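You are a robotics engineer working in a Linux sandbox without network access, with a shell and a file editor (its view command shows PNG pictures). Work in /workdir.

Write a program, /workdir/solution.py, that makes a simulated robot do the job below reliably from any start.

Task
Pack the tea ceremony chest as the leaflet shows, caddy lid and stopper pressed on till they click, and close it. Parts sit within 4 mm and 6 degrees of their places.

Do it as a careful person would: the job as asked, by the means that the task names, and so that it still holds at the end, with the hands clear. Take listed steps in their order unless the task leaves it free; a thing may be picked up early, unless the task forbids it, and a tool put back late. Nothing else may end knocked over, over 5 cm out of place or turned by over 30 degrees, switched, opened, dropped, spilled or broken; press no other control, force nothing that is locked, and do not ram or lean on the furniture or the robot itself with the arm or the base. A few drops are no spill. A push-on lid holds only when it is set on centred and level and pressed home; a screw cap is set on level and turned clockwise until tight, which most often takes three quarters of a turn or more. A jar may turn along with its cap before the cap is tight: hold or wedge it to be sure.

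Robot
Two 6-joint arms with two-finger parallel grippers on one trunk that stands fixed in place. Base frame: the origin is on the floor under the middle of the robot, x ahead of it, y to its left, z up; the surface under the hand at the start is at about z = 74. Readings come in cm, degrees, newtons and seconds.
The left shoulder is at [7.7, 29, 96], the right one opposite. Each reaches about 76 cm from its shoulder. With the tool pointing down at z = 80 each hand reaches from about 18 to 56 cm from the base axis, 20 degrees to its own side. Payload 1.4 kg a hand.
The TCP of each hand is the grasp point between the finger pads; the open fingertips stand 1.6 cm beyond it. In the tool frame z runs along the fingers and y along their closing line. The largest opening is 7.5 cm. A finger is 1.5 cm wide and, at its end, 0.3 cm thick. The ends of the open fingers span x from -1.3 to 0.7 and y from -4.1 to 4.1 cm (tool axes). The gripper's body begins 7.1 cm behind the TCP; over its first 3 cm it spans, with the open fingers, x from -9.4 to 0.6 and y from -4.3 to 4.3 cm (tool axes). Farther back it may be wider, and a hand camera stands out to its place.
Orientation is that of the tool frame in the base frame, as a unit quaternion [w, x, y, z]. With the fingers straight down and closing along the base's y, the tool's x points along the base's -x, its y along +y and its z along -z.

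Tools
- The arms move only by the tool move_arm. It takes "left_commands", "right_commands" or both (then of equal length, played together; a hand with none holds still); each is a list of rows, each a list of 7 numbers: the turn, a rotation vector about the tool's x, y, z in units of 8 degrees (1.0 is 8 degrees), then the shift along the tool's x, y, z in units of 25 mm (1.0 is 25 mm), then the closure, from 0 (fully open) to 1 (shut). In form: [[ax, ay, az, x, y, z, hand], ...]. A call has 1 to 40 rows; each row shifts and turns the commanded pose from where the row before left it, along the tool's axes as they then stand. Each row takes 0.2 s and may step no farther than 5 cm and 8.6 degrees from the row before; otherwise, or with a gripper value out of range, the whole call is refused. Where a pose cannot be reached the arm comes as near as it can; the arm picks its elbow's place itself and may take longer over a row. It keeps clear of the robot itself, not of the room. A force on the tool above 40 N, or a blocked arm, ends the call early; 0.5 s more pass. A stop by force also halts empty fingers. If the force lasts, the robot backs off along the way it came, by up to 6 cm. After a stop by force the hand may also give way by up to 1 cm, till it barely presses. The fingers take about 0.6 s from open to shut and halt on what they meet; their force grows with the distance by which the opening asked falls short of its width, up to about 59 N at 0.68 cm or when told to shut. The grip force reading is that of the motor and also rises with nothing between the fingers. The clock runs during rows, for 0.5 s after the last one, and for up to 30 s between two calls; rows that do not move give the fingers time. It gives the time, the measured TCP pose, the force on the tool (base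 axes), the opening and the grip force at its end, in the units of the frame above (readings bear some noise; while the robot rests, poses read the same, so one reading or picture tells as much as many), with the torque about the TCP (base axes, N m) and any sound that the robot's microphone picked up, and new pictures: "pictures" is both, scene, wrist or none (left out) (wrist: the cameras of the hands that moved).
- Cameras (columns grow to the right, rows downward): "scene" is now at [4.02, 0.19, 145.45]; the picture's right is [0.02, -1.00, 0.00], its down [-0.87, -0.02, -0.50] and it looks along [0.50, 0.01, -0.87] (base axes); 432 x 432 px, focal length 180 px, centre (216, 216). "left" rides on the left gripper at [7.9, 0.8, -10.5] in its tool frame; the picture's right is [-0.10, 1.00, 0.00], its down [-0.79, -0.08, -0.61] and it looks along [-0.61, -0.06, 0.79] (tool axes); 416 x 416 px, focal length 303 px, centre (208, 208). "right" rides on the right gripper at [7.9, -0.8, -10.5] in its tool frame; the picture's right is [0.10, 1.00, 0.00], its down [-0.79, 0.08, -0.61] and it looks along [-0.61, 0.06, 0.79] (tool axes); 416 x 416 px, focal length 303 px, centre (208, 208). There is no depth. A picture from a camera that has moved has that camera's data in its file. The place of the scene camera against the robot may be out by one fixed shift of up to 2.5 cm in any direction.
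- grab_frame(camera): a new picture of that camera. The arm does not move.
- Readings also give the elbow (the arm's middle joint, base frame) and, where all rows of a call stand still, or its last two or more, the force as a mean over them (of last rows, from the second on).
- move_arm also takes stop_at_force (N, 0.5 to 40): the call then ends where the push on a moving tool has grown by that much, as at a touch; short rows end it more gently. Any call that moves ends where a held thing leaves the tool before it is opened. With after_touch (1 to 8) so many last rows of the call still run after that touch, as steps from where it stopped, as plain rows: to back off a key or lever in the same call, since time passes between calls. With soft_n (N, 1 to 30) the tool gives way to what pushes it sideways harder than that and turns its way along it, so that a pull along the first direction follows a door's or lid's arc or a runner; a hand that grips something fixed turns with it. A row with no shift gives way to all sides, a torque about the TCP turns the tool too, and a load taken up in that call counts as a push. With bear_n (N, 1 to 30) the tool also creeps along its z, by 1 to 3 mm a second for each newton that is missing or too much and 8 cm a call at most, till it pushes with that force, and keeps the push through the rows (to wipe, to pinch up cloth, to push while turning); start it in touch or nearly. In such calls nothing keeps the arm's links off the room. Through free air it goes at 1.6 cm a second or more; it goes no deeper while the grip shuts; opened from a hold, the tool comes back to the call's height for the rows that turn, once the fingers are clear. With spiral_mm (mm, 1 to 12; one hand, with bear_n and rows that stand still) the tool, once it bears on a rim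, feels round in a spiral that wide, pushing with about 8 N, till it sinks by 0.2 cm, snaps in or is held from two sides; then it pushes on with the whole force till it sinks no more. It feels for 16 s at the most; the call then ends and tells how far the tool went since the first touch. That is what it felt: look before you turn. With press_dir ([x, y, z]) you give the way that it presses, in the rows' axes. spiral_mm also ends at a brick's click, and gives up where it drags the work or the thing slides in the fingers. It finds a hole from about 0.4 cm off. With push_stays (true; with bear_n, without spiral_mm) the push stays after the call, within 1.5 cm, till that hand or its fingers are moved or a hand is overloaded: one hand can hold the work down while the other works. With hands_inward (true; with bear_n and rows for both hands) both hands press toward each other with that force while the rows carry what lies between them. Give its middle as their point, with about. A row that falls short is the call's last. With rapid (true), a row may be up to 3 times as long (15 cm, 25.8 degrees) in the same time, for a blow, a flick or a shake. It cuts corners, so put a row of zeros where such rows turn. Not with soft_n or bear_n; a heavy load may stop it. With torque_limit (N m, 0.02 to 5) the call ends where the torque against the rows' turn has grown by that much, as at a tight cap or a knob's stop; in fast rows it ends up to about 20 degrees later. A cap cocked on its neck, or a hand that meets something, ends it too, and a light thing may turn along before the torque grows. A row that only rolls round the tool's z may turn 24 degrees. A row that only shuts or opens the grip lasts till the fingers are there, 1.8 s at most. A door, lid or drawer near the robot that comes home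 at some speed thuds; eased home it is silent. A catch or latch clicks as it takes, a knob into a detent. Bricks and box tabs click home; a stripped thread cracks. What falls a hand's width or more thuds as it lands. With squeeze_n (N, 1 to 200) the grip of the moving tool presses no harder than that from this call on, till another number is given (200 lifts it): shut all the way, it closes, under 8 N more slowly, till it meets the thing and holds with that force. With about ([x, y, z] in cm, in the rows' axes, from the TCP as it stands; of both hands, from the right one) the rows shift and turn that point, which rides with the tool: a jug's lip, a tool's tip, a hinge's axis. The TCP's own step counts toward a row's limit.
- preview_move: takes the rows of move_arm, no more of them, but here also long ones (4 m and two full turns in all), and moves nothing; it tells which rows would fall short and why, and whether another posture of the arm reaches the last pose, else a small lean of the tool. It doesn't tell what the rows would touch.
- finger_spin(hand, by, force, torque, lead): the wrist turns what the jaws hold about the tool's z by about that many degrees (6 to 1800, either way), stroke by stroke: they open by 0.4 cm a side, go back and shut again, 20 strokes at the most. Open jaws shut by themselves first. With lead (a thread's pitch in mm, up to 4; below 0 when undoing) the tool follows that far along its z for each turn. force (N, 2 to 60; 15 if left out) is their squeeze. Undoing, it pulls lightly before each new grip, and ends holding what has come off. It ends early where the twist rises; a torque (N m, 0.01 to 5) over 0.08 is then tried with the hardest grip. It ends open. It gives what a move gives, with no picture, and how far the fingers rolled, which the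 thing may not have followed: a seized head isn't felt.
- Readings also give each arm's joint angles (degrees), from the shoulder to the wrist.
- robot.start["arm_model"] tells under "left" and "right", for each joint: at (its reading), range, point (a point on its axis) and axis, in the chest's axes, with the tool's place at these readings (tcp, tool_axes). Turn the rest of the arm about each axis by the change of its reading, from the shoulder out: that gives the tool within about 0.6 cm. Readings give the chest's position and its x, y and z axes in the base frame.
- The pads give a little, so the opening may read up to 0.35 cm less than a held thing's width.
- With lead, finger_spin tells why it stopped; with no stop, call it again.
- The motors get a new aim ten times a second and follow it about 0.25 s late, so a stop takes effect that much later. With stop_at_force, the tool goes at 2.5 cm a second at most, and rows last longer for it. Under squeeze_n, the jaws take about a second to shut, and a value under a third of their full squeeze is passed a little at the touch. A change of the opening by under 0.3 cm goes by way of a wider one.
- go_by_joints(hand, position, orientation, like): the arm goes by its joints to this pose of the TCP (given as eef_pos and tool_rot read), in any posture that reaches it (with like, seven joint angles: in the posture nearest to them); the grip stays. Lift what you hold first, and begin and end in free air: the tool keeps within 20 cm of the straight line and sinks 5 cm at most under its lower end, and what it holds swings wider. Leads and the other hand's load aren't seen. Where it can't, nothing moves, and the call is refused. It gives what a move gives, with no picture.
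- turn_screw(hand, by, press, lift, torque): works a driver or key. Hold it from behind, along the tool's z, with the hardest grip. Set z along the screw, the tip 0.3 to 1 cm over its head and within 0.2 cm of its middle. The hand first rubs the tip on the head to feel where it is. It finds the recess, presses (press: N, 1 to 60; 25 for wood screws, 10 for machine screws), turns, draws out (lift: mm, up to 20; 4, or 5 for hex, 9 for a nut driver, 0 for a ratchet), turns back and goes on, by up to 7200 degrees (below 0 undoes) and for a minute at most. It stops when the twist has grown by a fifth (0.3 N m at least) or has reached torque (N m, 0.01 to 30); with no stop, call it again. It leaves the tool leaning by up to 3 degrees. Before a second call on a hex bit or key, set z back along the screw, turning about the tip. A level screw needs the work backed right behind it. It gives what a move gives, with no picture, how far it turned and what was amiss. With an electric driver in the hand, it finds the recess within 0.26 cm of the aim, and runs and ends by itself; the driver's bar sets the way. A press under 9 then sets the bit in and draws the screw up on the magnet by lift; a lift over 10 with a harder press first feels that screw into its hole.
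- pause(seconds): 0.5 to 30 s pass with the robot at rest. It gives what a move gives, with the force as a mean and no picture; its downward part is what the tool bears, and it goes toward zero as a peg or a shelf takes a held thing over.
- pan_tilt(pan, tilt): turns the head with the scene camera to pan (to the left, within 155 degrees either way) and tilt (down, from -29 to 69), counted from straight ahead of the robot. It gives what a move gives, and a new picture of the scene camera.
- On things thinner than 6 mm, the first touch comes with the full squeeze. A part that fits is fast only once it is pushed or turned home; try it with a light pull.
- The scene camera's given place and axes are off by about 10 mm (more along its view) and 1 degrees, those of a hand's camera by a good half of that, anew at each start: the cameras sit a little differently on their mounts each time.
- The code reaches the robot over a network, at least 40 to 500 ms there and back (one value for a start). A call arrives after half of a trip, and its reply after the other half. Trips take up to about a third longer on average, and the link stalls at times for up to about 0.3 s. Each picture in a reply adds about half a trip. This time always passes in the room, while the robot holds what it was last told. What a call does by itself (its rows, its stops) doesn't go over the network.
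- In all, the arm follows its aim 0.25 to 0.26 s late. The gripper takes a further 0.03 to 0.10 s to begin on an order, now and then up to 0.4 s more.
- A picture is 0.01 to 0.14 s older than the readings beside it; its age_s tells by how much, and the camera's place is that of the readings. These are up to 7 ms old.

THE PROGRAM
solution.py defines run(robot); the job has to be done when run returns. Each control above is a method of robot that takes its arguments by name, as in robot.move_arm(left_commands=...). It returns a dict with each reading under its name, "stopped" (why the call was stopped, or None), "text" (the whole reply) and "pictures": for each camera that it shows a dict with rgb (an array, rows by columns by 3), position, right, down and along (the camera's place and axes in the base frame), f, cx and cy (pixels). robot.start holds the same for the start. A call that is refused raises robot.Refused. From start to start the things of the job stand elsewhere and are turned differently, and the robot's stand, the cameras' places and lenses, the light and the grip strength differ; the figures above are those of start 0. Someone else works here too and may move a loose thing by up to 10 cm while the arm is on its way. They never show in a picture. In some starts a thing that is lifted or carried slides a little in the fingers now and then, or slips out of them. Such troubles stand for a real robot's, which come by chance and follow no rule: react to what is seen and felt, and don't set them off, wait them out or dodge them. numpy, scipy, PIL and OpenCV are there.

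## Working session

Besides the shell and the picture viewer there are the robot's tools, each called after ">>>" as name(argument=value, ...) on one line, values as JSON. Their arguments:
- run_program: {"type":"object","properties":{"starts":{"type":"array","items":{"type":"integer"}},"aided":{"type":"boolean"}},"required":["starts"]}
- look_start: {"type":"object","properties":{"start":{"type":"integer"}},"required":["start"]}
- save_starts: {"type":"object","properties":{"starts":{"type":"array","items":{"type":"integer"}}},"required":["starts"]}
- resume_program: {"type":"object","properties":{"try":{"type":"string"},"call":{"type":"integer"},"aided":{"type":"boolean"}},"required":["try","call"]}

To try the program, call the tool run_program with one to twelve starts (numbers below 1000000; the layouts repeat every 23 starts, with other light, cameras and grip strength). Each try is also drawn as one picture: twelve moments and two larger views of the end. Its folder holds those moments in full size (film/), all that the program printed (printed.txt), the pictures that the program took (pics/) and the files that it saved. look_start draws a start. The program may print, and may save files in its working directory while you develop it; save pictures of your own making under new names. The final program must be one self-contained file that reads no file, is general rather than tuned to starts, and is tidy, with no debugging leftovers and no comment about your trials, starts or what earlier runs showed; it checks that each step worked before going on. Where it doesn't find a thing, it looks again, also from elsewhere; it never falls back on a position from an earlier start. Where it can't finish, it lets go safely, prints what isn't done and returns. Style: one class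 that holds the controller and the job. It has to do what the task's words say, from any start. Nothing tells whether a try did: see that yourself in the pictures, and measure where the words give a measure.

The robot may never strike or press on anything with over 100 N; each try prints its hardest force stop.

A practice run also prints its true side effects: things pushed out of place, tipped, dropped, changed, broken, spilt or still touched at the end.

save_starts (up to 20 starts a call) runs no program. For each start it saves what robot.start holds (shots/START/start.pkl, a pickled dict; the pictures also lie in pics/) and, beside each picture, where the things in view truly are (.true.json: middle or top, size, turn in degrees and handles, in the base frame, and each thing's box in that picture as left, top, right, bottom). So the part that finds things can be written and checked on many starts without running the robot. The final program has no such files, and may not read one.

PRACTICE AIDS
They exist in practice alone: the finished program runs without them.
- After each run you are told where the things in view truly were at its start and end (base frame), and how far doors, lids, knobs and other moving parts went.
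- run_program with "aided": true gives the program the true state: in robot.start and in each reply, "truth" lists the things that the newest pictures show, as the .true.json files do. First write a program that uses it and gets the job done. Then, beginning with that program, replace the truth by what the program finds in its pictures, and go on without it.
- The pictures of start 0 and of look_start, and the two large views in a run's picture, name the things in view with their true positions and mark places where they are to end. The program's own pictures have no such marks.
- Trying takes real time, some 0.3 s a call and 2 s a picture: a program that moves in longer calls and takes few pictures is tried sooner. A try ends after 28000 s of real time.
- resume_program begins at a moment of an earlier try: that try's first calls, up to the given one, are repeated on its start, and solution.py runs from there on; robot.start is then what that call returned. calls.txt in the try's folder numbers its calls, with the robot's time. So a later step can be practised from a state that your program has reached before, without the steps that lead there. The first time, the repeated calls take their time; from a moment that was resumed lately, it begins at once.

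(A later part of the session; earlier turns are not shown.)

```bash
cd /workdir && cat src/h_plan.py src/i_handle.py src/y_job.py
```

```text
    # -------------------------------------------------------------------------- planning

    def prices(self, hand, tools, opening, rise, parts, margin=0.05):
        """How awkward each of a stack of tool poses is: infinite if it, or the way up from it, cannot be had."""
        to_base = inverse(self.at(hand + " base"))
        q = np.array([joints_for(hand, to_base @ shifted(tools, height * UP)) for height in (0, rise)])
        room = joint_room(q - self.arms[hand].errors[0]).min(0)
        able = (room > 4 * DEG) & (tools[..., 2, 2] < -0.3)
        result = np.full(room.shape, np.inf)
        if able.any():
            tools, balls = tools[able], hand_balls(min(opening, WIDE))
            near = {name: T for name, T in parts.items() if distance(name, T, tools[:, :3, 3]).min() < 16}
            spare = gaps(tools, balls, near) - 0.05 * (-balls[:, 2]).clip(0)
            spare = np.array([spare[:, balls[:, 2] > 0.5].min(1), spare[:, balls[:, 2] < 0.5].min(1)])
            result[able] = (np.where(spare.min(0) > margin, 2.5 * ((1 - spare).clip(0) ** 2).sum(0), np.inf)
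                            + 1.5 * (1 - room[able] / (25 * DEG)).clip(0) ** 2 + 2 * abs(tools[:, 2, 1])
                            + 0.15 * abs(q[0][able] - self.state.q[hand]).max(-1) + 0.2 * abs(q[0][able][:, 5]))
        return result

    def options(self, name, T):
        """The price of holding a part at a pose: by hand, by grip, and by the part's symmetries."""
        ways, parts = grips(name), self.parts(name)
        tools, rise = T @ symmetries(name) @ ways.tools[:, None], rise_for(name, T, parts)
        result = np.empty((2, *tools.shape[:2]))
        for k, hand in enumerate(SIDE):
            for width in set(ways.widths):
                result[k, ways.widths == width] = self.prices(hand, tools[ways.widths == width], width + SLACK, rise, parts)
        return result + ways.prices[:, None] / 2

    def plan(self, name, goals):
        """The first move on the cheapest way to bring a part to one of some poses, or None.

        Gives the hand, the tool's pose in the part's frame, the width there, and where to set the part down.
        """
        here, targets, stops = self.options(name, self.at(name)), list(goals), None
        onward = [self.options(name, goal).min(-1) for goal in goals]
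        for _ in range(2):
            if (here.min(-1) + onward).min() < 9 or name == "chest":
                break
            stops = stops or [(let_go, *[self.options(name, T).min(-1) for T in (let_go, rest)[:1 + (name in MARKS)]])
                              for let_go, rest in stages(name, self.at(name), self.parts(name), self.reserved)]
            least = np.min(onward, 0)
            onward += [stop[1] + (stop[-1] + least).min() + 1 for stop in stops]
            targets += [stop[0] for stop in stops]
        total = here.min(-1) + onward
        target, side, way = np.unravel_index(total.argmin(), total.shape)
        if np.isfinite(total.min()):
            return Record(hand=list(SIDE)[side], tool=symmetries(name)[here[side, way].argmin()] @ grips(name).tools[way],
                          width=grips(name).widths[way], number=target, target=targets[target], last=target < len(goals))

    def watch(self, hand, points, name, distances=(19, 23, 28, 34), eyes=(), other_q=None):
        """Bring a hand's camera to where it best sees some points of a part, from another side than some eyes.

        The other arm may be on its way to the joint angles other_q.
        """
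        middle, parts = points.mean(0), self.parts(name)
        bearing, mount = to_polar(hand, pose(middle))[0], self.nodes[hand + " camera"].local
        tools = np.array([aim(middle, bearing + heading * DEG, pitch * DEG) @ pose(-apply(mount, far * np.array([aside, -0.17, 1])))
                          for heading in range(-100, 101, 20) for pitch in range(-30, 31, 10)
                          for far in distances for aside in (-0.25, 0, 0.25)])
        prices = 0.3 * self.prices(hand, tools, WIDE, 0, {})
        prices[(gaps(tools, hand_balls(WIDE), self.parts()).min(1) < 2.5) | (tools[:, 2, 3] < TABLE + 11)] = np.inf
        other = self.body(OTHER[hand], other_q, fingers=True)
        for k in np.flatnonzero(np.isfinite(prices)):
            eye = apply(tools[k], mount[:3, 3])
            sight, reach = unit(points - eye), norm(points - eye)
            depth = (sight @ (other[:, :3] - eye).T).clip(0, reach[:, None])
            blocked = (norm(eye + depth[..., None] * sight[:, None] - other[:, :3]) < other[:, 3].clip(0.6)).any(1)
            alike = max([unit(middle - eye) @ unit(middle - earlier) for earlier in eyes] + [0.5])
            prices[k] += 3 * (blocked | hidden(points, eye, parts)).mean() + 0.04 * reach.mean() + 1.5 * alike
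        for k in np.argsort(prices)[:np.isfinite(prices).sum()]:
            q = self.motor_joints(hand, tools[k])
            if min(self.arm_gap(hand, [q]), self.arm_gap(hand, [q], other_q)) > ARM_GAP + 1.5 and (
                    not self.held(OTHER[hand]) or self.arm_gap(hand, self.route(hand, q)[::2]) > ARM_GAP):
                self.arms[hand].opening = WIDE
                self.travel(hand, tools[k])
                return True
        return False

    # -------------------------------------------------------------------------- handling

    def widest(self, name, tool, width):
        """The widest useful opening with which the fingers have room round a part."""
        for opening in np.minimum(width + np.array([2.4, 1.7, 1.2, SLACK]), WIDE):
            points = apply(tool, hand_balls(opening)[:-len(HAND_BALLS), :3])
            if all(distance(other, T, points).min() > 0.3 for other, T in self.parts(name, "board").items()):
                break
        return opening

    def lift(self, hand, height):
        """Go straight up, by so much or as far as the arm can."""
        ends = [shifted(self.at(hand), rise * UP) for rise in np.arange(0.5, height + 0.3, 0.5)]
        able = np.cumprod([joint_room(self.motor_joints(hand, T)) > DEG for T in ends]).sum()
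        if able:
            self.line(hand, ends[able - 1], free=False)

    def pick(self, name, plan):
        """Take hold of a part as planned.  False if it turns out to lie elsewhere."""
        hand, planned = plan.hand, self.at(name)
        tool, rise = planned @ plan.tool, rise_for(name, planned, self.parts(name))
        self.arms[hand].opening = self.widest(name, tool, plan.width)
        self.travel(hand, shifted(tool, rise * UP))
        for height in (1.6, 0):
            self.shake(name, 0.05)
            if self.confirm(name, self.look(hand)) is False:
                raise RuntimeError("the %s is not where it was" % name)
            off, angle = misfit(name, self.at(name), planned)
            if off > 0.7 or angle > 10 * DEG:
                self.lift(hand, tool[2, 3] + rise - self.at(hand)[2, 3])
                return False
            self.line(hand, shifted(self.at(name) @ plan.tool, height * unit(UP - tool[2, 1] * tool[:3, 1])))
        self.settle(hand, self.at(name) @ plan.tool, PAD, across=0.08, upright=0.04, angle=DEG, tries=4)
        self.set_opening(hand, 0)
        width = self.state.opening[hand]
        if not max(plan.width - 0.7, 0.05) < width < plan.width + 0.5:
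            self.set_opening(hand, max(width, plan.width) + SLACK)
            raise RuntimeError("the fingers missed the %s" % name)
        error = twist_of(inverse(self.at(hand)) @ self.at(name) @ plan.tool)
        self.put(name, self.at(hand) @ nudge(error * [1, 0, 1, 0, 1, 0]) @ inverse(plan.tool), hand)
        self.shake(name, 0.15)
        if name == "bowl":
            self.loosen(name, 0.05, 7 * DEG, self.at(hand) @ pose(PAD))
        self.arms[hand].width = width
        return True

    def let_go(self, hand, carrier):
        """Open the fingers round the part that they hold and draw them off it."""
        name = self.held(hand)
        self.relax(hand)
        self.attach(name, carrier)
        self.set_opening(hand, self.widest(name, self.at(hand), self.state.opening[hand] + 0.2))
        self.lift(hand, max(4.5, rise_for(name, self.at(name), self.parts(name)) - 1))
        self.shake(name, 0.2)

    def set_down(self, hand, base, spot):
        """Bring a held part to a spot in the frame of another.  False if the present grip doesn't allow it."""
        name = self.held(hand)
        hands, entry = ([hand], 0) if base == "board" else ([OTHER[hand], hand], PLACES[name][2])

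        def tools():
            return self.at(base) @ spot @ symmetries(name) @ inverse(self.nodes[name].local)

        def look_again():
            views = self.look(*hands)
            for other in dict.fromkeys(["chest", base, name] if base != "board" else [name]):
                if self.confirm(other, views) is False and other == "chest":
                    raise RuntimeError("the chest is not where it was")

        for _ in range(3):
            goal, parts = self.at(base) @ spot, self.parts(name)
            rise = rise_for(name, goal, parts)
            prices = self.prices(hand, tools(), self.arms[hand].width + SLACK, rise, parts, -0.15)
            turn = prices.argmin()
            planned = tools()[turn]
            if np.isinf(prices[turn]):
                return False
            self.travel(hand, shifted(planned, rise * UP))
            if base != "board":
                self.witness(hand, shifted(planned, entry * UP))
            self.shake(name, 0.1)
            look_again()
            if norm(apply(tools()[turn], PAD) - apply(planned, PAD)) < 0.7:
                break
        self.line(hand, *(shifted(tools()[turn], height * UP) for height in (rise - 0.7, entry + 0.7)))
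        look_again()
        for _ in range(3 * (base != "board")):
            self.settle(hand, shifted(tools()[turn], (entry + 0.25) * UP), self.nodes[name].local[:3, 3], tries=8)
            look_again()
            if norm((inverse(self.at(base) @ spot @ symmetries(name)[turn]) @ self.at(name))[:2, 3]) < 0.06:
                break
        self.seat(hand, name, tools()[turn], entry)
        self.let_go(hand, "board" if base == "board" else "chest")
        return True

    def witness(self, hand, tool):
        """Bring the other hand's camera to watch the part in this hand arrive at a pose."""
        name = self.held(hand)
        points = apply(tool @ self.nodes[name].local, PARTS[name].points[::6])
        self.watch(OTHER[hand], points, name, eyes=[apply(tool, self.nodes[hand + " camera"].local[:3, 3])],
                   other_q=self.reach(hand, tool))

    def seat(self, hand, name, tool, entry):
        """Lower a held part till it rests; if it lands on the rim of its seat, work it round till it drops in."""
        self.line(hand, shifted(tool, -0.15 * UP), speed=0.2, free=False)
        self.mark("lowered", hand, tool)
        if entry and self.at(hand)[2, 3] > tool[2, 3] + 0.25:
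            self.line(hand, shifted(tool, -0.5 * UP), speed=0.2, free=False)
            self.mark("deeper", hand, tool)
        if entry and self.at(hand)[2, 3] > tool[2, 3] + 0.25 and name not in CLICKING:
            angles = np.arange(30) * 0.8
            radii = np.interp(angles, (0, 19, angles[-1]), (0.1, 0.7, 0))
            self.follow({hand: [self.reach(hand, shifted(tool, (r * np.cos(a), r * np.sin(a), 0))) for r, a in zip(radii, angles)]}, False)
            self.mark("spiral", hand, tool)
        if entry and name in CLICKING:
            self.press(hand, tool)

    def press(self, hand, tool):
        """Press straight down, harder and harder, till something clicks."""
        q = self.state.q[hand]
        T, _, twists = forward(hand, q)
        per_newton = -0.01 * (adjoint(pose(-apply(T, PAD))) @ twists)[2] / STIFFNESS
        for force in (3, 6, 10, 14, 18, 23, 28):
            reply, done = self.send({hand: list(np.linspace(self.arms[hand].command, q + force * per_newton, 4)[1:])})
            self.mark("press %d" % force, hand, tool)
            if "click" in reply["text"] or not done:
                break
        return "click" in reply["text"]

    def mark(self, what, hand, tool):
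        pass

    def move(self, name, base, spots):
        """Take a part one move nearer to one of some spots in the frame of another.  True once it is there."""
        plan = self.plan(name, [self.at(base) @ spot for spot in spots])
        if plan is None:
            return self.rake(name)
        if not self.pick(name, plan):
            return False
        self.lift(plan.hand, rise_for(name, self.at(name), self.parts(name)))
        self.confirm(name, self.look(plan.hand))
        base = base if plan.last else "board"
        if self.set_down(plan.hand, base, spots[plan.number] if plan.last else inverse(self.at(base)) @ plan.target):
            return plan.last
        self.set_aside(plan.hand)
        return False

    def set_aside(self, hand):
        """Set a held part down on any free spot."""
        name = self.held(hand)
        for T, _ in stages(name, self.at(name), self.parts(name), self.reserved):
            if self.set_down(hand, "board", inverse(self.at("board")) @ T):
                return
        raise RuntimeError("there is no room to set the %s down" % name)

    def rake(self, name):
        """Draw a part that is too far off to grip nearer, with the shut fingers laid over it."""
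        points, parts = apply(self.at(name), PARTS[name].points), self.parts(name)
        middle = points.mean(0)
        hand = min(SIDE, key=lambda hand: norm(middle - shoulder(hand)))
        bearing, radius = to_polar(hand, pose(middle))[:2]
        out = yawed(bearing)[:3, 0]
        edge = np.r_[middle[:2], points[:, 2].max() - 0.55] + out * ((points - middle) @ out).max()
        beyond = np.repeat([1.2, 0.6, 0, -0.8, -1.6], 12)
        turns = [pose(turn=np.cross(out, UP) * lean * DEG) @ aim((0, 0, 0), bearing + heading * DEG, pitch * DEG)
                 for lean in (45, 50, 55) for heading in (-90, 90) for pitch in (5, 15)] * 5
        tools = np.array([placed(turn, edge + far * out) @ pose((0, 0, -1.55)) for turn, far in zip(turns, beyond)])
        prices = self.prices(hand, tools, 0, 4, parts) - 3 * beyond
        if radius < 58 or np.isinf(prices.min()):
            raise RuntimeError("no grip brings the %s to its place" % name)
        tool = tools[prices.argmin()]
        way = 0.5 * np.cumprod([clearance(points - far * out + 0.5 * UP, parts).min() > 0.3
                                for far in np.arange(1, 9, 0.5)]).sum()
        self.arms[hand].opening = 0
        self.travel(hand, shifted(tool, 4 * UP))
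        self.confirm(name, self.look(hand))
        tool = shifted(tool, np.clip(apply(self.at(name), PARTS[name].points).mean(0) - middle, -1, 1) - 0.3 * UP)
        self.line(hand, tool, shifted(tool, -way * out), speed=0.2, free=False)
        self.lift(hand, 6)
        self.search(name)
        return False

    # ------------------------------------------------------------------------------- job

    def persist(self, name, step, tries=9):
        """Repeat a step on a part till it reports success, putting things right after each mishap."""
        missing = [] if name in self.nodes else [name]
        for _ in range(tries):
            try:
                while missing:
                    self.search(missing.pop())
                if step(name):
                    return
            except (RuntimeError, self.robot.Refused) as trouble:
                print("Trying again:", trouble)
                self.free_hands()
                missing = list(dict.fromkeys([name] + ["chest"] * ("chest" in str(trouble))))
        raise RuntimeError("the %s could not be brought to its place" % name)

    def free_hands(self):
        """Leave both hands empty and clear of the parts."""
        for hand in SIDE:
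            if self.held(hand) == "chest":
                self.let_go(hand, "board")
            self.lift(hand, TABLE + 13 + 5 * bool(self.held(hand)) - self.at(hand)[2, 3])
        for hand in SIDE:
            if self.held(hand):
                self.set_aside(hand)

    def clear_away(self, name):
        """Move a part out of the chest's way."""
        if sample(free_map({}, self.reserved), map_pixels(apply(self.at(name), PARTS[name].points))).min() > 0.7:
            return True
        spots = [inverse(self.at("board")) @ T for T, _ in stages(name, np.eye(4), self.parts(name), self.reserved)]
        return self.move(name, "board", spots)

    def draw_near(self, name):
        """Slide the open chest by its front wall to where both hands can reach down into it."""
        start, board = self.at(name), self.at("board")
        loose = {other: T for other, T in self.parts(name).items() if self.nodes[other].parent != name}
        room, outline = free_map(loose, []), PARTS[name].points
        goals = [yawed(yaw_of(board), (x, y, TABLE + 1)) for x in np.arange(WORK_SPOT[0], 47) for y in range(-16, 17)]
        goals = [T for T in goals
                 if sample(room, map_pixels(np.linspace(apply(start, outline), apply(T, outline), 8)[2:])).min() > 1.2]
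        goal = min(goals + [start], key=lambda T: norm(T[:2, 3] - WORK_SPOT))
        if norm(start[:2, 3] - WORK_SPOT) < norm(goal[:2, 3] - WORK_SPOT) + 3:
            return True
        plan = self.plan(name, [goal])
        if plan is None:
            raise RuntimeError("the chest's wall cannot be gripped")
        if self.pick(name, plan):
            tool = goal @ inverse(self.nodes[name].local)
            self.line(plan.hand, placed(tool, np.r_[tool[:2, 3], self.at(plan.hand)[2, 3]]), speed=0.25, free=False)
            self.let_go(plan.hand, "board")
            if not self.confirm(name, self.look(plan.hand)):
                raise RuntimeError("the chest is not where it was left")
        return False

    def pack(self, name):
        """Bring a part to its place in the chest and see that it sits there."""
        base, at, _ = PLACES[name]
        if not self.move(name, base, [pose(at + LET_GO.get(name, 0) * UP)]):
            return False
        self.nodes[name].local[2, 3] -= LET_GO.get(name, 0)
        return self.sits(name)

    def sits(self, name):
        """Look whether a part is at its place."""
        base, at, _ = PLACES[name]
        views = self.look(*SIDE)
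        self.shake("chest", 0.05)
        self.confirm("chest", views)
        if not self.confirm(name, views):
            raise RuntimeError("the %s is not where it was set down" % name)
        off, angle = misfit(name, self.at(name), self.at(base) @ pose(at))
        return off < 0.3 and angle < 4.5 * DEG

    def push_back(self, name):
        """Push the closed chest back to where it stood, low on its front wall."""
        return True

    def work(self):
        self.survey()
        self.persist("chest", lambda name: True)
        self.home = inverse(self.at("board")) @ self.at("chest")
        outline = apply(self.at("chest"), PARTS["chest"].points)
        self.reserved = [np.vstack([outline, outline + (WORK_SPOT[0] - self.at("chest")[0, 3], 0, 0)])]
        for name in list(PLACES)[::-1]:
            if name in self.nodes or name in RIMS:
                self.persist(name, self.clear_away)
        self.persist("chest", self.draw_near)
        for name in PLACES:
            self.persist(name, self.pack)
            self.done.append(name)
        self.persist("chest", self.push_back)


def run(robot):
    Packer(robot).work()
```

```bash
cd /workdir && cat src/c_colour.py src/c_vision.py src/c_where.py
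```

```text
# Ranges of log red/green, log blue/green and log brightness, once the board has BOARD_COLOUR.
BOARD_COLOUR = np.array([103.0, 124.0, 109.0])
COLOURS = {
    "green": [(-0.35, -0.09), (-0.30, 0.02), (3.0, 5.2)],
    "wood": [(-0.03, 0.35), (-0.65, -0.03), (3.2, 9.0)],
    "celadon": [(-0.13, -0.02), (-0.26, 0.02), (4.1, 9.0)],
    "purple": [(0.12, 0.70), (0.22, 1.20), (2.5, 9.0)],
    "blue": [(-0.70, -0.02), (0.12, 1.20), (2.5, 9.0)],
    "tea": [(-0.50, -0.05), (-1.50, -0.45), (3.0, 9.0)],
    "red": [(0.55, 3.00), (-0.30, 0.08), (2.5, 9.0)],
    "orange": [(0.40, 1.00), (-1.80, -0.26), (3.0, 9.0)],
    "brown": [(0.14, 0.48), (-0.42, -0.07), (2.8, 5.0)],
    "pink": [(0.14, 0.75), (-0.10, 0.18), (3.0, 9.0)],
    "black": [(-0.40, 0.35), (-0.35, 0.35), (0.0, 3.6)],
    "grey": [(-0.12, 0.15), (-0.25, 0.25), (3.4, 4.5)],
    "straw": [(0.00, 0.50), (-1.20, -0.36), (3.4, 9.0)],
    "white": [(-0.06, 0.07), (-0.07, 0.12), (4.3, 9.0)],
}


def likeness(rgb, colours):
    """How well pixels agree with any of some named colours, in 0..1."""
    r, g, b = np.moveaxis(np.log(rgb + 8, dtype=np.float32), -1, 0)
    measures = (r - g, 0.04), (b - g, 0.04), ((r + g + b) / 3, 0.5)
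    margins = [np.min([np.minimum(value - low, high - value) / soft
                       for (value, soft), (low, high) in zip(measures, COLOURS[colour])], 0) for colour in colours]
    return np.minimum(np.clip(np.add(margins, 0.5), 0, 1).sum(0), 1)


def white_balance(views):
    """Gains that give the green board its standard colour in one camera's views."""
    rgb = np.vstack([flatten(view, view.rgb, TABLE)[flatten(view, view.clear, TABLE) > 0.9] for view in views])
    r, g, b = np.log(rgb + 8).T
    green = (r + b - 2 * g < -0.22) & (r - g < -0.03) & (b - g > -0.35) & (g > 4)
    return BOARD_COLOUR / np.median(rgb[green], 0) if green.sum() > 200 else np.ones(3)


# --------------------------------------------------------------------------------- vision

def camera_pose(picture):
    u, _, v = np.linalg.svd(np.array([picture["right"], picture["down"], picture["along"]]).T)
    T = pose(picture["position"])
    T[:3, :3] = u @ v
    return T


def scatter(shift, turn, frame=None):
    """The covariance of a twist that has these spreads in the axes of a frame."""
    root = adjoint(np.eye(4) if frame is None else frame) * np.r_[np.ones(3) * shift, np.ones(3) * turn]
    return root @ root.T


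FIT_FLOOR = scatter(0.02, 0.1 * DEG)


def make_view(hand, picture, state):
    rgb = cv2.GaussianBlur(picture["rgb"].astype(np.float32), (0, 0), 0.6)
    return Record(hand=hand, camera=hand + " camera", state=state, rgb=rgb, focal=picture["f"], gains=np.ones(3),
                  pose=camera_pose(picture),
                  centre=np.array([picture["cx"], picture["cy"]]) - 0.5,
                  frame=np.pad(np.ones(np.array(rgb.shape[:2]) - 6, np.float32), 3))


def mask_robot(view, arms):
    """Mark where in a view the robot does not hide the scene."""
    view.clear = view.frame.copy()
    for hand, (tool, balls) in arms.items():
        bodies = [finger_cuts(view.state.opening[hand], side)[k:k + 2] for side in (1, -1) for k in range(len(FINGER) - 1)]
        for body in [*bodies, RAIL]:
            fill_hull(view.clear, view, apply(tool, body), 0)
        if view.hand != hand:
            for ball in balls:
                fill_hull(view.clear, view, ball[:3] + ball[3] * directions(40), 0)
    view.clear = cv2.erode(view.clear, np.ones((5, 5), np.uint8))


def project(view, points):
    local = apply(inverse(view.pose), points)
    return local[..., :2] / np.maximum(local[..., 2:], 0.1) * view.focal + view.centre


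def sample(image, pixels):
    """Image values at an array of pixel positions."""
    flat = pixels.reshape(-1, 2).astype(np.float32)
    grid = np.resize(flat, (len(flat) // 1024 + 1, 1024, 2))
    values = cv2.remap(image, grid, None, cv2.INTER_LINEAR, borderMode=cv2.BORDER_REPLICATE)
    return values.reshape((-1,) + image.shape[2:])[:len(flat)].reshape(pixels.shape[:-1] + image.shape[2:])


def fill_hull(image, view, points, value):
    points = points.reshape(-1, 3)
    points = points[(points - view.pose[:3, 3]) @ view.pose[:3, 2] > 1]
    if len(points):
        corners = np.clip(project(view, points), -9000, 9000).round().astype(np.int32)
        cv2.fillConvexPoly(image, cv2.convexHull(corners), value)


def hidden(points, eye, blockers):
    """Which of the points any of some parts hides from the eye."""
    result, sight = np.zeros(len(points), bool), unit(points - eye)
    for name, T in blockers.items():
        middle = apply(T, PARTS[name].middle) - eye
        near = ~result & (middle @ middle - (sight @ middle) ** 2 < PARTS[name].radius ** 2)
        if near.any():
            result[near] = hides(name, T, points[near], eye)
    return result


def trace(edges, T, view, blockers, spacing=3.5):
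    """The edges of a thing at pose T as a view should show them.

    Gives pixels, outward normals, how far each moves along its normal for a twist of the thing,
    which lie on an outline, and the share of the outline that is in sight.
    """
    eye = view.pose[:3, 3]
    ray = edges[:, :3] - apply(inverse(T), eye)
    first, second = (edges[:, 6:9] * ray).sum(1) < 0, (edges[:, 9:12] * ray).sum(1) < 0
    sharp = (edges[:, 6:9] * edges[:, 9:12]).sum(1) < 0.6
    keep = (first != second) | (first & second & sharp)
    edges, outline = edges[keep], (first != second)[keep]
    points = apply(T, edges[:, :3])
    pixels = project(view, points)
    run = project(view, points + edges[:, 3:6] @ T[:3, :3].T) - pixels
    keep = edges[:, 12] < norm(run) / spacing
    wanted = max(keep.sum(), 1)
    keep &= (sample(view.clear, pixels) > 0.99) & ((points - eye) @ view.pose[:3, 2] > 2)
    keep[keep] = ~hidden(points[keep], eye, blockers)
    edges, pixels = edges[keep], pixels[keep]
    normal = unit(run[keep])[:, ::-1] * [1, -1]
    to_camera = inverse(view.pose) @ T
    local = apply(to_camera, edges[:, :3])
    slope = np.c_[normal, -(normal * local[:, :2]).sum(1) / local[:, 2]] * (view.focal / local[:, 2:])
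    slope = slope @ to_camera[:3, :3]
    outward = np.where((slope * (edges[:, 6:9] + edges[:, 9:12])).sum(1, keepdims=True) < 0, -1, 1)
    return Record(pixels=pixels, normal=normal * outward, outline=outline[keep], share=keep.sum() / wanted,
                  moves=np.c_[slope, np.cross(edges[:, :3], slope)] * outward, strict=edges[:, 13:])


def edge_peaks(view, lines, reach, colours):
    """Edges across each traced point: their offsets in pixels and their strengths in 0..1."""
    offsets = np.arange(-2 * reach - 4, 2 * reach + 5) / 2
    across = lines.pixels[:, None] + offsets[:, None] * lines.normal[:, None]
    along = (lines.normal[:, ::-1] * [1, -1])[:, None]
    rgb = sum(sample(view.rgb, across + step * along) for step in (-1.3, 0, 1.3)) / 3
    rise = norm(rgb[:, 2:] - rgb[:, :-2]).astype(np.float32)
    around = cv2.dilate(rise, np.ones((1, 11), np.uint8))[:, 3:-3]
    before, here, after = rise[:, 2:-4], rise[:, 3:-3], rise[:, 4:-2]
    sharpness = np.maximum(here - 0.5 * np.minimum(rise[:, :-6], rise[:, 6:]), 0) ** 2
    noise = 3.0 + 0.025 * rgb[:, 4:-4].mean(-1)
    strength = (here > before) * (here >= after) * sharpness / (sharpness + noise ** 2) * here / (around + 1e-6)
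    if colours:
        strength *= 1 - lines.strict * (1 - likeness(rgb[:, :-8] * view.gains, colours))
    return offsets[4:-4] + np.clip(0.25 * (before - after) / np.minimum(before - 2 * here + after, -1e-6),
                                   -0.25, 0.25), strength


def best_shift(moves, strength, reach):
    """The most likely way, in units of its uncertainty, to move traced points onto edges."""
    rng = np.random.default_rng(0)
    _, spread, modes = np.linalg.svd(moves / np.sqrt(len(moves)), full_matrices=False)
    moves, rows = moves @ modes.T, np.arange(len(moves))
    width, best = max(1.0, spread[0] / 3), np.zeros((1, 6))
    tries = 1.2 * rng.normal(size=(1200, 6)) * np.minimum(1, spread / width)
    while True:
        tries = np.vstack([best, tries])
        table = np.minimum(cv2.GaussianBlur(strength.astype(np.float32), (0, 1), 2 * width) * 5 * width, 1)
        column = np.clip(2 * (tries @ moves.T + reach) + 0.5, 0, 4 * reach).astype(int)
        score = table[rows, column].mean(1) * min(40, len(moves) / 1.5) - 0.5 * (tries ** 2).sum(1)
        best = tries[np.argsort(-score)[:30]]
        if width < 0.9:
            return best[0] @ modes
        width *= 0.72
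        tries = np.repeat(best, 20, 0) + rng.normal(size=(600, 6)) * np.minimum(0.5, 0.7 * width / (spread + 1e-9))


def fit(name, edges, T, covariance, views, blockers):
    """Fit a thing to the edges in some views, from a pose and its covariance (own axes).

    Gives the pose, the information that the edges hold, and the share of them that was found.
    """
    values, vectors = np.linalg.eigh(covariance)
    root = vectors * np.sqrt(values.clip(1e-12))
    colours = PARTS[name].colours if name in PARTS else ["black", "grey"]
    z = np.zeros(6)
    for width in (None, 2.0, 1.2, 0.9):
        now = T @ nudge(root @ z)
        others = {**blockers, name: now} if name in PARTS else blockers
        traced = [(view, trace(edges, now, view, others)) for view in views]
        traced = [(view, lines) for view, lines in traced if len(lines.pixels) >= 8]
        if not traced:
            return None
        moves = np.vstack([lines.moves for _, lines in traced])
        scaled = moves @ root
        reach = int(2 * width + 1) if width else int(np.clip(3.5 * norm(scaled).max(), 4, 90))
        offset, strength = map(np.vstack, zip(*(edge_peaks(*pair, reach, colours) for pair in traced)))
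        if width is None:
            some = slice(None, None, len(moves) // 350 + 1)
            z = best_shift(scaled[some], strength[some], reach)
            continue
        chosen = np.arange(len(moves)), (strength * np.exp(-0.5 * (offset / width) ** 2)).argmax(1)
        offset, strength, before = offset[chosen], strength[chosen], z
        variance = 0.25 * max(1, len(moves) / (30 * len(traced)))
        for _ in range(4):
            left = offset - scaled @ (z - before)
            weight = strength ** 2 / (1 + (left / (0.6 * width)) ** 2) / variance
            z = np.linalg.solve(scaled.T * weight @ scaled + np.eye(6),
                                scaled.T * weight @ (offset + scaled @ before))
    found = np.minimum(1, 1.3 * strength) * np.exp(-0.5 * (left / 0.8) ** 2)
    outline = np.concatenate([lines.outline for _, lines in traced])
    worth = np.where(outline, 1.0, 0.5)
    return Record(pose=T @ nudge(root @ z), information=moves.T * weight @ moves, surprise=norm(z),
                  pull=moves.T * weight @ (offset + scaled @ before), count=len(moves),
                  share=max(lines.share for _, lines in traced), match=found @ worth / worth.sum(),
                  detail=(found - 0.35) @ ~outline / len(found))


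@lru_cache(64)
def finger_edges(opening):
    cuts = [finger_cuts(opening, side)[:-2] for side in (1, -1)]
    edges = np.vstack([loft_edges(np.concatenate([c[:1].mean(1, keepdims=True) + 0 * c[:1], c])) for c in cuts])
    edges[:, 13] = 0.6
    return edges


# The map of the table on which parts are searched: rows run along x and columns along y.
MAP_CORNER = np.array([16.0, -78.0])
MAP_CELL = 0.3
MAP_SHAPE = (216, 512)
MAP_POINTS = MAP_CORNER + MAP_CELL * np.moveaxis(np.indices(MAP_SHAPE), 0, -1)

# A fit with this score needs no second look.
SURE = 0.56


def flatten(view, image, height):
    """An image of a view, laid out on the map as if all it shows were at one height."""
    x, y, z, origin = inverse(view.pose)[:3].T
    plane = np.c_[MAP_CELL * y, MAP_CELL * x, origin + MAP_CORNER[0] * x + MAP_CORNER[1] * y + height * z]
    lens = np.array([[view.focal, 0, view.centre[0]], [0, view.focal, view.centre[1]], [0, 0, 1]])
    flat = cv2.warpPerspective(image, lens @ plane, MAP_SHAPE[::-1], flags=cv2.INTER_LINEAR | cv2.WARP_INVERSE_MAP)
    rows, columns = np.ogrid[:MAP_SHAPE[0], :MAP_SHAPE[1]]
    flat[plane[2, 0] * columns + plane[2, 1] * rows + plane[2, 2] < 3] = 0
    return flat


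def blurred(image, size):
    return cv2.GaussianBlur(image, (0, 0), size / MAP_CELL)


def summits(score, count, apart):
    """The highest cells of a map that lie some way apart."""
    tops = np.argwhere((score == cv2.dilate(score, np.ones((int(2 * apart / MAP_CELL),) * 2))) & (score > 0))
    return [tuple(cell) for cell in sorted(tops, key=lambda cell: -score[tuple(cell)])[:count]]


def rectangle_guesses(name, views, images, height):
    """Poses at which the straight edges of some images, laid out at a height, frame a part."""
    total, seen = 0, 0.7
    for view, image in zip(views, images):
        flat = np.atleast_3d(flatten(view, image, height))
        clear = cv2.erode(flatten(view, view.clear, height), np.ones((3, 3)))
        dx, dy = np.gradient(flat, axis=(0, 1))
        doubled = ((dx + 1j * dy) ** 2).sum(-1)
        total, seen = total + clear * doubled / (abs(doubled) + 300), seen + clear
    field = total / seen
    scores, yaws = [], np.arange(-90, 90, 3) * DEG
    half = PARTS[name].high[:2] / MAP_CELL
    span = np.arange(-int(norm(half)) - 4, int(norm(half)) + 5)
    for yaw in yaws:
        local = (span[:, None] + 1j * span) * np.exp(-1j * yaw)
        x, y = abs(local.real) - half[0], abs(local.imag) - half[1]
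        frame = np.sign(x - y) * np.exp(-0.5 * (np.maximum(x, y) / (0.03 * half[1])) ** 2)
        scores.append(cv2.filter2D((field * np.exp(-2j * yaw)).real.astype(np.float32), -1, frame.astype(np.float32),
                                   borderType=cv2.BORDER_CONSTANT))
    best = np.argmax(scores, 0)
    return [yawed(yaws[best[cell]], np.r_[MAP_CORNER + np.array(cell) * MAP_CELL, height])
            for cell in summits(np.max(scores, 0), 4, 1.0)]


def unexplained(view, known):
    """Where a view shows neither the robot nor a known part."""
    free = np.ones_like(view.clear)
    for name, T in known.items():
        for body in PARTS[name].solids[name == "board":]:
            fill_hull(free, view, apply(T, body.edges[::3, :3]), 0)
    return view.clear * cv2.erode(free, np.ones((5, 5)))


def colour_spots(name, views, known, wanted):
    """Points that look like a part in all views, each with the heading of its patch's long side."""
    shape, layers = PARTS[name], []
    masks = [unexplained(view, known) for view in views]
    images = [np.dstack([mask * likeness(view.rgb * view.gains, shape.colours), mask])
              for view, mask in zip(views, masks)]
    heights = TABLE + np.array([0.9, 1.9, 3.0, 4.5, 6.0, 8.0, 11.0])
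    for height in heights:
        like, seen = np.moveaxis(sum(flatten(view, image, height) for view, image in zip(views, images)), -1, 0)
        near, far = (blurred(like, size) / (blurred(seen, size) + 0.8) for size in (0.4 * shape.high[0], 1.5 * shape.high[0] + 1))
        layers.append((near - far) * wanted * (1 if height < TABLE + 1 + shape.high[2] else 0.6))
    score, spots = np.max(layers, 0), []
    for cell in summits(score, 5, 2.0):
        level = np.argmax([layer[cell] for layer in layers])
        patches = cv2.connectedComponents((layers[level] > 0.4 * score[cell]).astype(np.uint8))[1]
        patch = np.argwhere(patches == patches[cell]).astype(np.float32)
        middle, sides, angle = cv2.minAreaRect(patch)
        if score[cell] > 0.03:
            spots.append((np.r_[MAP_CORNER + np.array(middle) * MAP_CELL, heights[level]],
                          (angle + 90 * (sides[0] > sides[1])) * DEG))
    return spots


def about_middle(name, middle, turn):
    """The pose of a part that has its middle at a point and is turned like another pose."""
    return placed(turn, middle - turn[:3, :3] @ PARTS[name].middle)


def turned_over(name, T, turn):
    """A part's pose after a turn about its middle, given in its own axes."""
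    return T @ pose(PARTS[name].middle, turn) @ pose(-PARTS[name].middle)


def in_sight(points, view, known):
    return ((sample(view.clear, project(view, points)) > 0.99) & ~hidden(points, view.pose[:3, 3], known)
            & ((points - view.pose[:3, 3]) @ view.pose[:3, 2] > 2))


def colour_shares(name, T, views, known):
    """How much of a part at a pose has its colours in the views, how much of its patches, and of its surroundings."""
    shape, like, seen = PARTS[name], np.array([0.0, 2.0, 0.0]), np.array([1e-6, 2.0, 1e-6])
    for view in views:
        lines, sight = trace(shape.solids[0].edges, T, view, {name: T}), unit(view.pose[:3, 3] - apply(T, shape.middle))
        probes = [(2, (lines.pixels + 6 * lines.normal)[lines.outline], shape.colours)]
        for k, local, colours in [(0, 0.8 * (shape.points - shape.middle) + shape.middle, shape.colours)] + [
                (1, piece.points, piece.colours) for piece in shape.patches if sight @ T[:3, :3] @ piece.normal > 0.4]:
            points = apply(T, local)
            probes.append((k, project(view, points[in_sight(points, view, known)]), colours))
        for k, pixels, colours in probes:
            like[k] += likeness(sample(view.rgb, pixels) * view.gains, colours).sum()
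            seen[k] += len(pixels)
    return like / seen


def credit(name, found, views, known):
    """How much speaks for a fit: its edges and colours, that it is in plain sight, and that it rests on something."""
    body, patches, around = colour_shares(name, found.pose, views, known)
    gap = abs(clearance(apply(found.pose, PARTS[name].points), known).min())
    factors = [0.5 + 1.5 * body, 1 if name in MARKS else 0.55 + 0.7 * patches, 1.15 - 0.6 * around,
               0.45 + 0.7 * found.share, 1.2 - 0.5 * gap, 1 if name in REVERSIBLE else 1.8 + found.pose[2, 2]]
    return (found.match + 0.4 * found.detail) * found.count / (found.count + 15) * np.clip(factors, 0.55, 1).prod()


def best_pose(name, guesses, shift, turn, views, known):
    """Fit a resting part from several guesses, and the best of them again."""
    shape, fits = PARTS[name], []
    for keep, narrow in ((5, 1.0), (3, 0.5), (1, 0.25)):
        spread = scatter(shift, turn, pose(shape.middle)) * narrow ** 2
        fits = [found for found in (fit(name, shape.edges, T, spread, views, known) for T in guesses) if found]
        for found in fits:
            found.score = credit(name, found, views, known)
        fits = sorted(fits, key=lambda found: -found.score)[:keep]
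        guesses = [found.pose for found in fits]
        if len(guesses) == 5 and shape.round:
            guesses.append(turned_over(name, guesses[0], (np.pi, 0, 0)))
    return fits


def best_views(name, point, views, known):
    """The few views that show the surroundings of a point best."""
    around = point + 0.7 * PARTS[name].high[0] * directions(20) * (1, 1, 0.3)
    worth = [in_sight(around, view, known).mean() / norm(point - view.pose[:3, 3]) for view in views]
    return [views[k] for k in np.argsort(worth)[::-1][:4] if worth[k] > 0.4 * max(worth)]


def box_fits(name, views, known):
    """Fits of a wooden box wherever the views show a rectangle of its size."""
    return [found for T in rectangle_guesses(name, views, [view.rgb for view in views], TABLE + 0.7 + RIMS[name])
            if all(norm((T - known[box])[:2, 3]) > 12 for box in RIMS if box in known)
            for found in best_pose(name, [shifted(T, -UP * RIMS[name])], 0.6, 2 * DEG,
                                   best_views(name, T[:3, 3], views, known), known)]


def small_fits(name, views, known, wanted):
    """The best fit of a small part at each place where the views show its colours: outside the boxes first."""
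    shape, fits = PARTS[name], []
    for masked in (known, {other: T for other, T in known.items() if other not in (*RIMS, "bowl")}):
        for point, yaw in colour_spots(name, views, masked, wanted):
            column = np.linspace((*point[:2], TABLE + 14), (*point[:2], TABLE), 281)
            foot, some = column[np.argmax(clearance(column, known) < 0.02)], best_views(name, point, views, known)
            middle = np.r_[point[:2], max(foot[2] + min(shape.high[0], shape.middle[2]), point[2] - 1.5)]
            slides = [pose((0, along, 0)) for along in ((0,) if shape.round else (-4.5, -2.2, 0, 2.2, 4.5))]
            turns = ([swung(np.eye(4), UP, axis + 1e-6) for axis in directions(36)] if shape.round
                     else [yawed(yaw) @ pose(turn=(0, roll * DEG, 0)) for roll in (-25, 0, 25)])
            upright = best_pose(name, [yawed(yaw, foot) @ slide for slide in slides],
                                (0.7, 0.7, 0.2), (DEG, DEG, 3 * DEG), some, known)
            leaning = best_pose(name, [about_middle(name, middle, turn) @ slide for turn in turns for slide in slides],
                                0.8, 14 * DEG if shape.round else (4 * DEG, 10 * DEG, 3 * DEG), some, known)
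            for found in leaning:
                found.score -= 0.03
            fits += sorted(upright + leaning, key=lambda found: found.score)[-1:]
            if name in MARKS and upright + leaning:
                fits[-1].pose = right_way_round(name, fits[-1].pose, views, known)
                fits[-1].score += 0.3 * (mark_strength(name, fits[-1].pose, views, known) - 0.6)
            if fits and fits[-1].score > SURE + 0.05:
                break
        if any(found.score > 0.35 for found in fits):
            break
    return fits


def mark_strength(name, T, views, known):
    """How clearly some view shows a part's mark, if the part has this pose."""
    along, art = MARKS[name]
    pattern = cv2.resize(np.array([["#+. ".index(cell) for cell in row] for row in art], np.float32), None, fx=2, fy=2)
    pattern = (pattern - pattern.mean()) / pattern.std() / pattern.size
    x, y = (0.05 * (size / 2 - 0.5 - np.arange(size)) for size in np.add(pattern.shape, (8, 14)))
    points = apply(T, np.stack(np.broadcast_arrays(x[:, None], y + along, PARTS[name].high[2]), -1))
    best = 0.0
    for view in views:
        facing = unit(view.pose[:3, 3] - points[0, 0]) @ T[:3, 2]
        if facing > 0.35 and in_sight(points[::5, ::5].reshape(-1, 3), view, known).all():
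            blue = sample(view.rgb, project(view, points))[..., 2].copy()
            agreement = cv2.matchTemplate(blue, pattern, cv2.TM_CCOEFF_NORMED)
            contrast = abs(cv2.matchTemplate(blue, pattern, cv2.TM_CCORR))
            best = max(best, (agreement * contrast / (contrast + 1.5)).max())
    return best


def right_way_round(name, T, views, known):
    """Among the poses with the same outline, the one that suits a part's mark and patches best."""
    poses = [turned_over(name, T @ yawed(yaw), (0, roll * DEG, 0)) for yaw in (0, np.pi) for roll in (0, 90, 180, 270)]
    return max(poses, key=lambda other: max(mark_strength(name, other, views, known), 0.4) + 0.01 * other[2, 2]
               + colour_shares(name, other, views, known)[1])
```

```bash
cd /workdir && ls runs/017_start0 && grep -v ODD runs/017_start0/notes.txt | cut -c1-170 | head -150
```

```text
calls.txt
film
film.png
log.pkl
notes.txt
pics
printed.txt
snaps.pkl
solution.py
16 52s    cand chest 0.64 [54.3  1.8 75.2] t0 0.21 [54.3 -4.3 75.1] t0
16 52s    cand tier 0.61 [54.8 27.  75. ] t0 0.32 [54.7 24.  75. ] t1
16 52s    cand lid 0.84 [36.4  1.9 74.9] t0 0.25 [39.3  1.9 74.9] t0
16 52s    cand bowl 0.65 [ 51.9 -20.1  75. ] t1
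16 52s    cand pad 0.89 [ 62.3 -28.6  75.1] t0
16 52s    cand jar 0.80 [ 28.8 -19.4  75. ] t1
16 52s    cand caddy 0.80 [ 36.7 -21.3  75. ] t1 0.40 [ 45.3 -37.6  77.2] t149
16 52s    cand cap 0.60 [ 45.8 -36.4  74.7] t17
16 52s    cand fan 0.88 [34.8 28.  74.9] t1
16 52s    cand holder 0.59 [27.9 27.5 74. ] t1
16 52s    cand case 0.83 [40.  36.5 75. ] t1
16 52s    cand tube 0.59 [ 37.3 -36.8  74.4] t16 0.23 [ 23.6 -36.9  76. ] t55 0.20 [24.4 39.7 76.5] t82
16 52s    cand whisk 0.71 [ 31.3 -30.1  75. ] t0
16 52s    cand stopper 0.58 [ 65.  -34.1  74. ] t1 0.38 [ 22.6 -49.7  75. ] t90 0.22 [23.6 -7.8 75.7] t118
16 52s    cand linen 0.71 [ 53.1 -37.5  80. ] t179
16 52s == chest <lambda>
16 52s == lid clear_away
16 52s  pick lid left h2.2 p10 last at [36.45  1.89 74.98] t0 TRUE [35.0, 2.0, 76.3] 0
18 88s     see lid True l88/310 
20 90s     see lid True l83/311 
25 97s     settle 4 [-0.03 -0.04 -0.07]
26 99s   picked lid True w 1.56
28 101s     see lid True l83/243 
30 110s     see lid True l69/244 
32 112s     see lid True l73/244 
33 114s   @lowered tool [-0.11 -0.05 -0.13] F [-2.2, -2.3, 1.0] 
36 118s == case clear_away
36 118s == fan clear_away
36 118s == tier clear_away
36 118s == cap clear_away
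36 118s == linen clear_away
36 118s == caddy clear_away
36 118s == whisk clear_away
36 118s == pad clear_away
36 118s == stopper clear_away
36 118s == jar clear_away
36 118s == holder clear_away
36 118s == bowl clear_away
36 118s == tube clear_away
36 118s == chest g
36 118s  pick chest left h7.0 p25 last at [54.45  1.72 75.05] t0 TRUE [53.0, 2.0, 79.3] 0
38 124s     see chest True l81/646 
40 126s     see chest True l75/668 
45 133s     settle 4 [-0.06 -0.04 -0.06]
46 135s   picked chest True w 0.58
51 144s     see chest True l83/657 
51 144s == tube pack
51 144s  pick tube right h3.7 p-10 last at [ 37.28 -36.81  74.45] t16 TRUE [36.3, -37.4, 76.9] 16
53 148s     see tube True r67/162 
55 150s     see tube True r69/195 
56 151s     settle 0 [ 0.03  0.04 -0.04]
57 153s   picked tube True w 3.89
59 155s     see tube True r69/159 
65 179s     see chest True l84/654 r86/750 
65 179s     see tube True l70/10 r64/162 bel [-0.11  0.11  9.21] t2.6 TRUE [-0.2   0.2   8.88] t2
68 182s     see chest True l83/564 r79/725 
68 182s     see tube True l48/24 r67/162 bel [-0.04  0.1   1.31] t0.3 TRUE [-0.1   0.2   1.08] t1
71 186s     settle 3 [-0.02  0.03  0.02]
73 186s     see chest True l83/557 r83/708 
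73 186s     see tube True l59/24 r67/162 bel [-0.01  0.06  0.84] t0.1 TRUE [-0.1   0.2   0.68] t0
74 188s     settle 1 [0.03 0.02 0.02]
76 188s     see chest True l83/556 r76/704 
76 188s     see tube True l51/24 r68/162 bel [0.04 0.03 0.87] t0.1 TRUE [-0.    0.1   0.68] t0
77 190s   @lowered tool [0.16 0.14 0.7 ] F [-1.2, -1.4, 5.0] bel [0.17 0.15 0.7 ] t0.5 TRUE [0.1  0.3  0.58] t1
78 192s   @deeper tool [ 0.08 -0.    0.09] F [-2.0, -1.9, 5.2] bel [ 0.1  -0.    0.09] t0.5 TRUE [-0.    0.1  -0.02] t1
83 196s     see chest True l82/616 r79/824 
83 196s     see tube True l51/42 r61/121 l58/36 r63/137 l70/29 r62/143 bel [ 0.24 -0.    0.07] t1.1 TRUE [ 0.1   0.1  -0.02] t0
83 196s  SITS tube True bel [ 0.24 -0.    0.07] t1.1 TRUE [ 0.1   0.1  -0.02] t0
83 196s == bowl pack
83 196s  pick bowl right h4.7 p15 last at [ 51.89 -20.11  75.  ] t0 TRUE [50.7, -19.8, 77.8] 0
85 203s     see bowl True r70/361 
87 205s     see bowl True r73/293 
90 209s     settle 2 [ 0.    0.02 -0.04]
91 211s   picked bowl True w 0.53
93 213s     see bowl True r70/223 
98 227s     see chest True l85/477 r86/330 
98 227s     see bowl True l61/233 r56/222 l62/235 r56/222 l64/234 r58/219 bel [ 0.43 -0.5   9.04] t1.3 TRUE [ 0.3  -0.5   8.98] t2
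101 230s     see chest True l86/451 r85/224 
101 230s     see bowl True l50/168 r57/223 l50/165 r58/224 l55/175 r59/219 bel [ 0.01 -0.42  1.  ] t1.0 TRUE [-0.1  -0.4   0.88] t2
109 241s     settle 8 [-0.06  0.05 -0.21]
111 241s     see chest True l80/453 r83/218 
111 241s     see bowl True l35/168 r60/224 l51/172 r59/222 l55/176 r60/222 bel [-0.08 -0.02  0.5 ] t0.8 TRUE [-0.2   0.1   0.58] t1
119 252s     settle 8 [0.06 0.02 0.05]
121 252s     see chest True l84/458 r86/226 
121 252s     see bowl True l48/168 r59/223 l54/174 r59/220 l54/177 r59/220 bel [0.09 0.02 0.99] t0.5 TRUE [0.   0.1  0.98] t0
129 263s     settle 8 [-0.17 -0.19 -0.11]
131 263s     see chest True l85/457 r77/218 
131 263s     see bowl True l48/165 r60/222 l52/170 r59/224 l55/174 r59/224 bel [-0.12 -0.21  0.73] t0.6 TRUE [-0.3  -0.1   0.68] t1
132 265s   @lowered tool [-0.02 -0.05 -0.03] F [0.4, 0.4, 0.3] bel [-0.01 -0.03 -0.01] t0.4 TRUE [-0.1   0.    0.08] t0
137 270s     see chest True l83/542 r91/322 
137 270s     see bowl True l44/196 r69/278 l56/190 r69/278 l57/188 r68/276 bel [ 0.04 -0.05 -0.15] t0.5 TRUE [-0.1   0.   -0.02] t0
137 270s  SITS bowl True bel [ 0.04 -0.05 -0.15] t0.5 TRUE [-0.1   0.   -0.02] t0
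137 270s == holder pack
137 270s  pick holder left h3.3 p5 last at [27.8  27.47 74.  ] t0 TRUE [26.1, 27.4, 76.0] 0
139 274s     see holder True l82/108 
141 276s     see holder True l84/124 
143 279s     settle 1 [ 0.08 -0.09  0.01]
144 281s   picked holder True w 2.49
146 283s     see holder True l88/95 
151 299s     see chest True r91/479 l88/611 
151 299s     see holder True r82/19 l66/93 bel [ 0.12 -0.02  9.55] t0.3 TRUE [0.1  0.   9.58] t0
154 302s     see chest True r91/403 l88/399 
154 302s     see holder True r65/17 l74/65 bel [ 0.   -0.07  1.57] t0.3 TRUE [0.   0.   1.58] t0
162 313s     settle 8 [ 0.15 -0.21  0.01]
164 313s     see chest True r93/395 l88/364 
164 313s     see holder True r43/11 l73/67 bel [ 0.14 -0.19  0.86] t0.7 TRUE [ 0.1  -0.1   0.88] t0
172 324s     settle 8 [ 0.07 -0.15  0.01]
174 324s     see chest True r93/398 l90/361 
174 324s     see holder True r39/11 l67/67 r49/11 l67/64 r46/11 l73/61 bel [ 0.11 -0.15  0.84] t1.2 TRUE [ 0.1  -0.1   0.88] t1
182 335s     settle 8 [ 0.09 -0.09 -0.02]
184 335s     see chest True r93/396 l89/365 
184 335s     see holder True r57/11 l66/66 r60/11 l69/63 r58/11 l71/62 bel [ 0.1  -0.14  0.86] t1.4 TRUE [ 0.1  -0.1   0.88] t1
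185 337s   @lowered tool [-0.06 -0.09 -0.04] F [6.3, -5.8, 1.0] bel [-0.08 -0.09 -0.04] t0.5 TRUE [-0.1   0.   -0.02] t1
190 342s     see chest True l86/661 r91/462 
190 342s     see holder True l87/81 r79/45 bel [-0.03  0.03 -0.06] t0.1 TRUE [ 0.    0.   -0.02] t0
190 342s  SITS holder True bel [-0.03  0.03 -0.06] t0.1 TRUE [ 0.    0.   -0.02] t0
190 342s == jar pack
190 342s  pick jar left h4.8 p20 last at [ 28.79 -19.39  75.03] t1 TRUE [27.6, -19.4, 77.5] 0
192 344s     see jar False l97/20 
192 344s    ERR pick the jar is not where it was
195 346s    REFUSED go_by_joints it found no way there; nothing moved
196 346s    REFUSED go_by_joints it found no way there; nothing moved
197 346s    REFUSED go_by_joints it found no way there; nothing moved
197 346s    ERR persist the jar could not be brought to its place
197 346s Traceback (most recent call last):
  File "solution.py", line 1981, in run
    try: _run(_Rec(robot))
         ~~~~^^^^^^^^^^^^^
  File "solution.py", line 1909, in run
    Packer(robot).work()
    ~~~~~~~~~~~~~~~~~~^^
  File "solution.py", line 1903, in work
    self.persist(name, self.pack)
    ~~~~~~~~~~~~^^^^^^^^^^^^^^^^^
  File "solution.py", line 1943, in g
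    try: r = f(s, *a, **k)
             ~^^^^^^^^^^^^
  File "solution.py", line 1914, in _stop
    return _p(self, name, step, 4)
  File "solution.py", line 1828, in persist
    raise RuntimeError("the %s could not be brought to its place" % name)
RuntimeError: the jar could not be brought to its place
```

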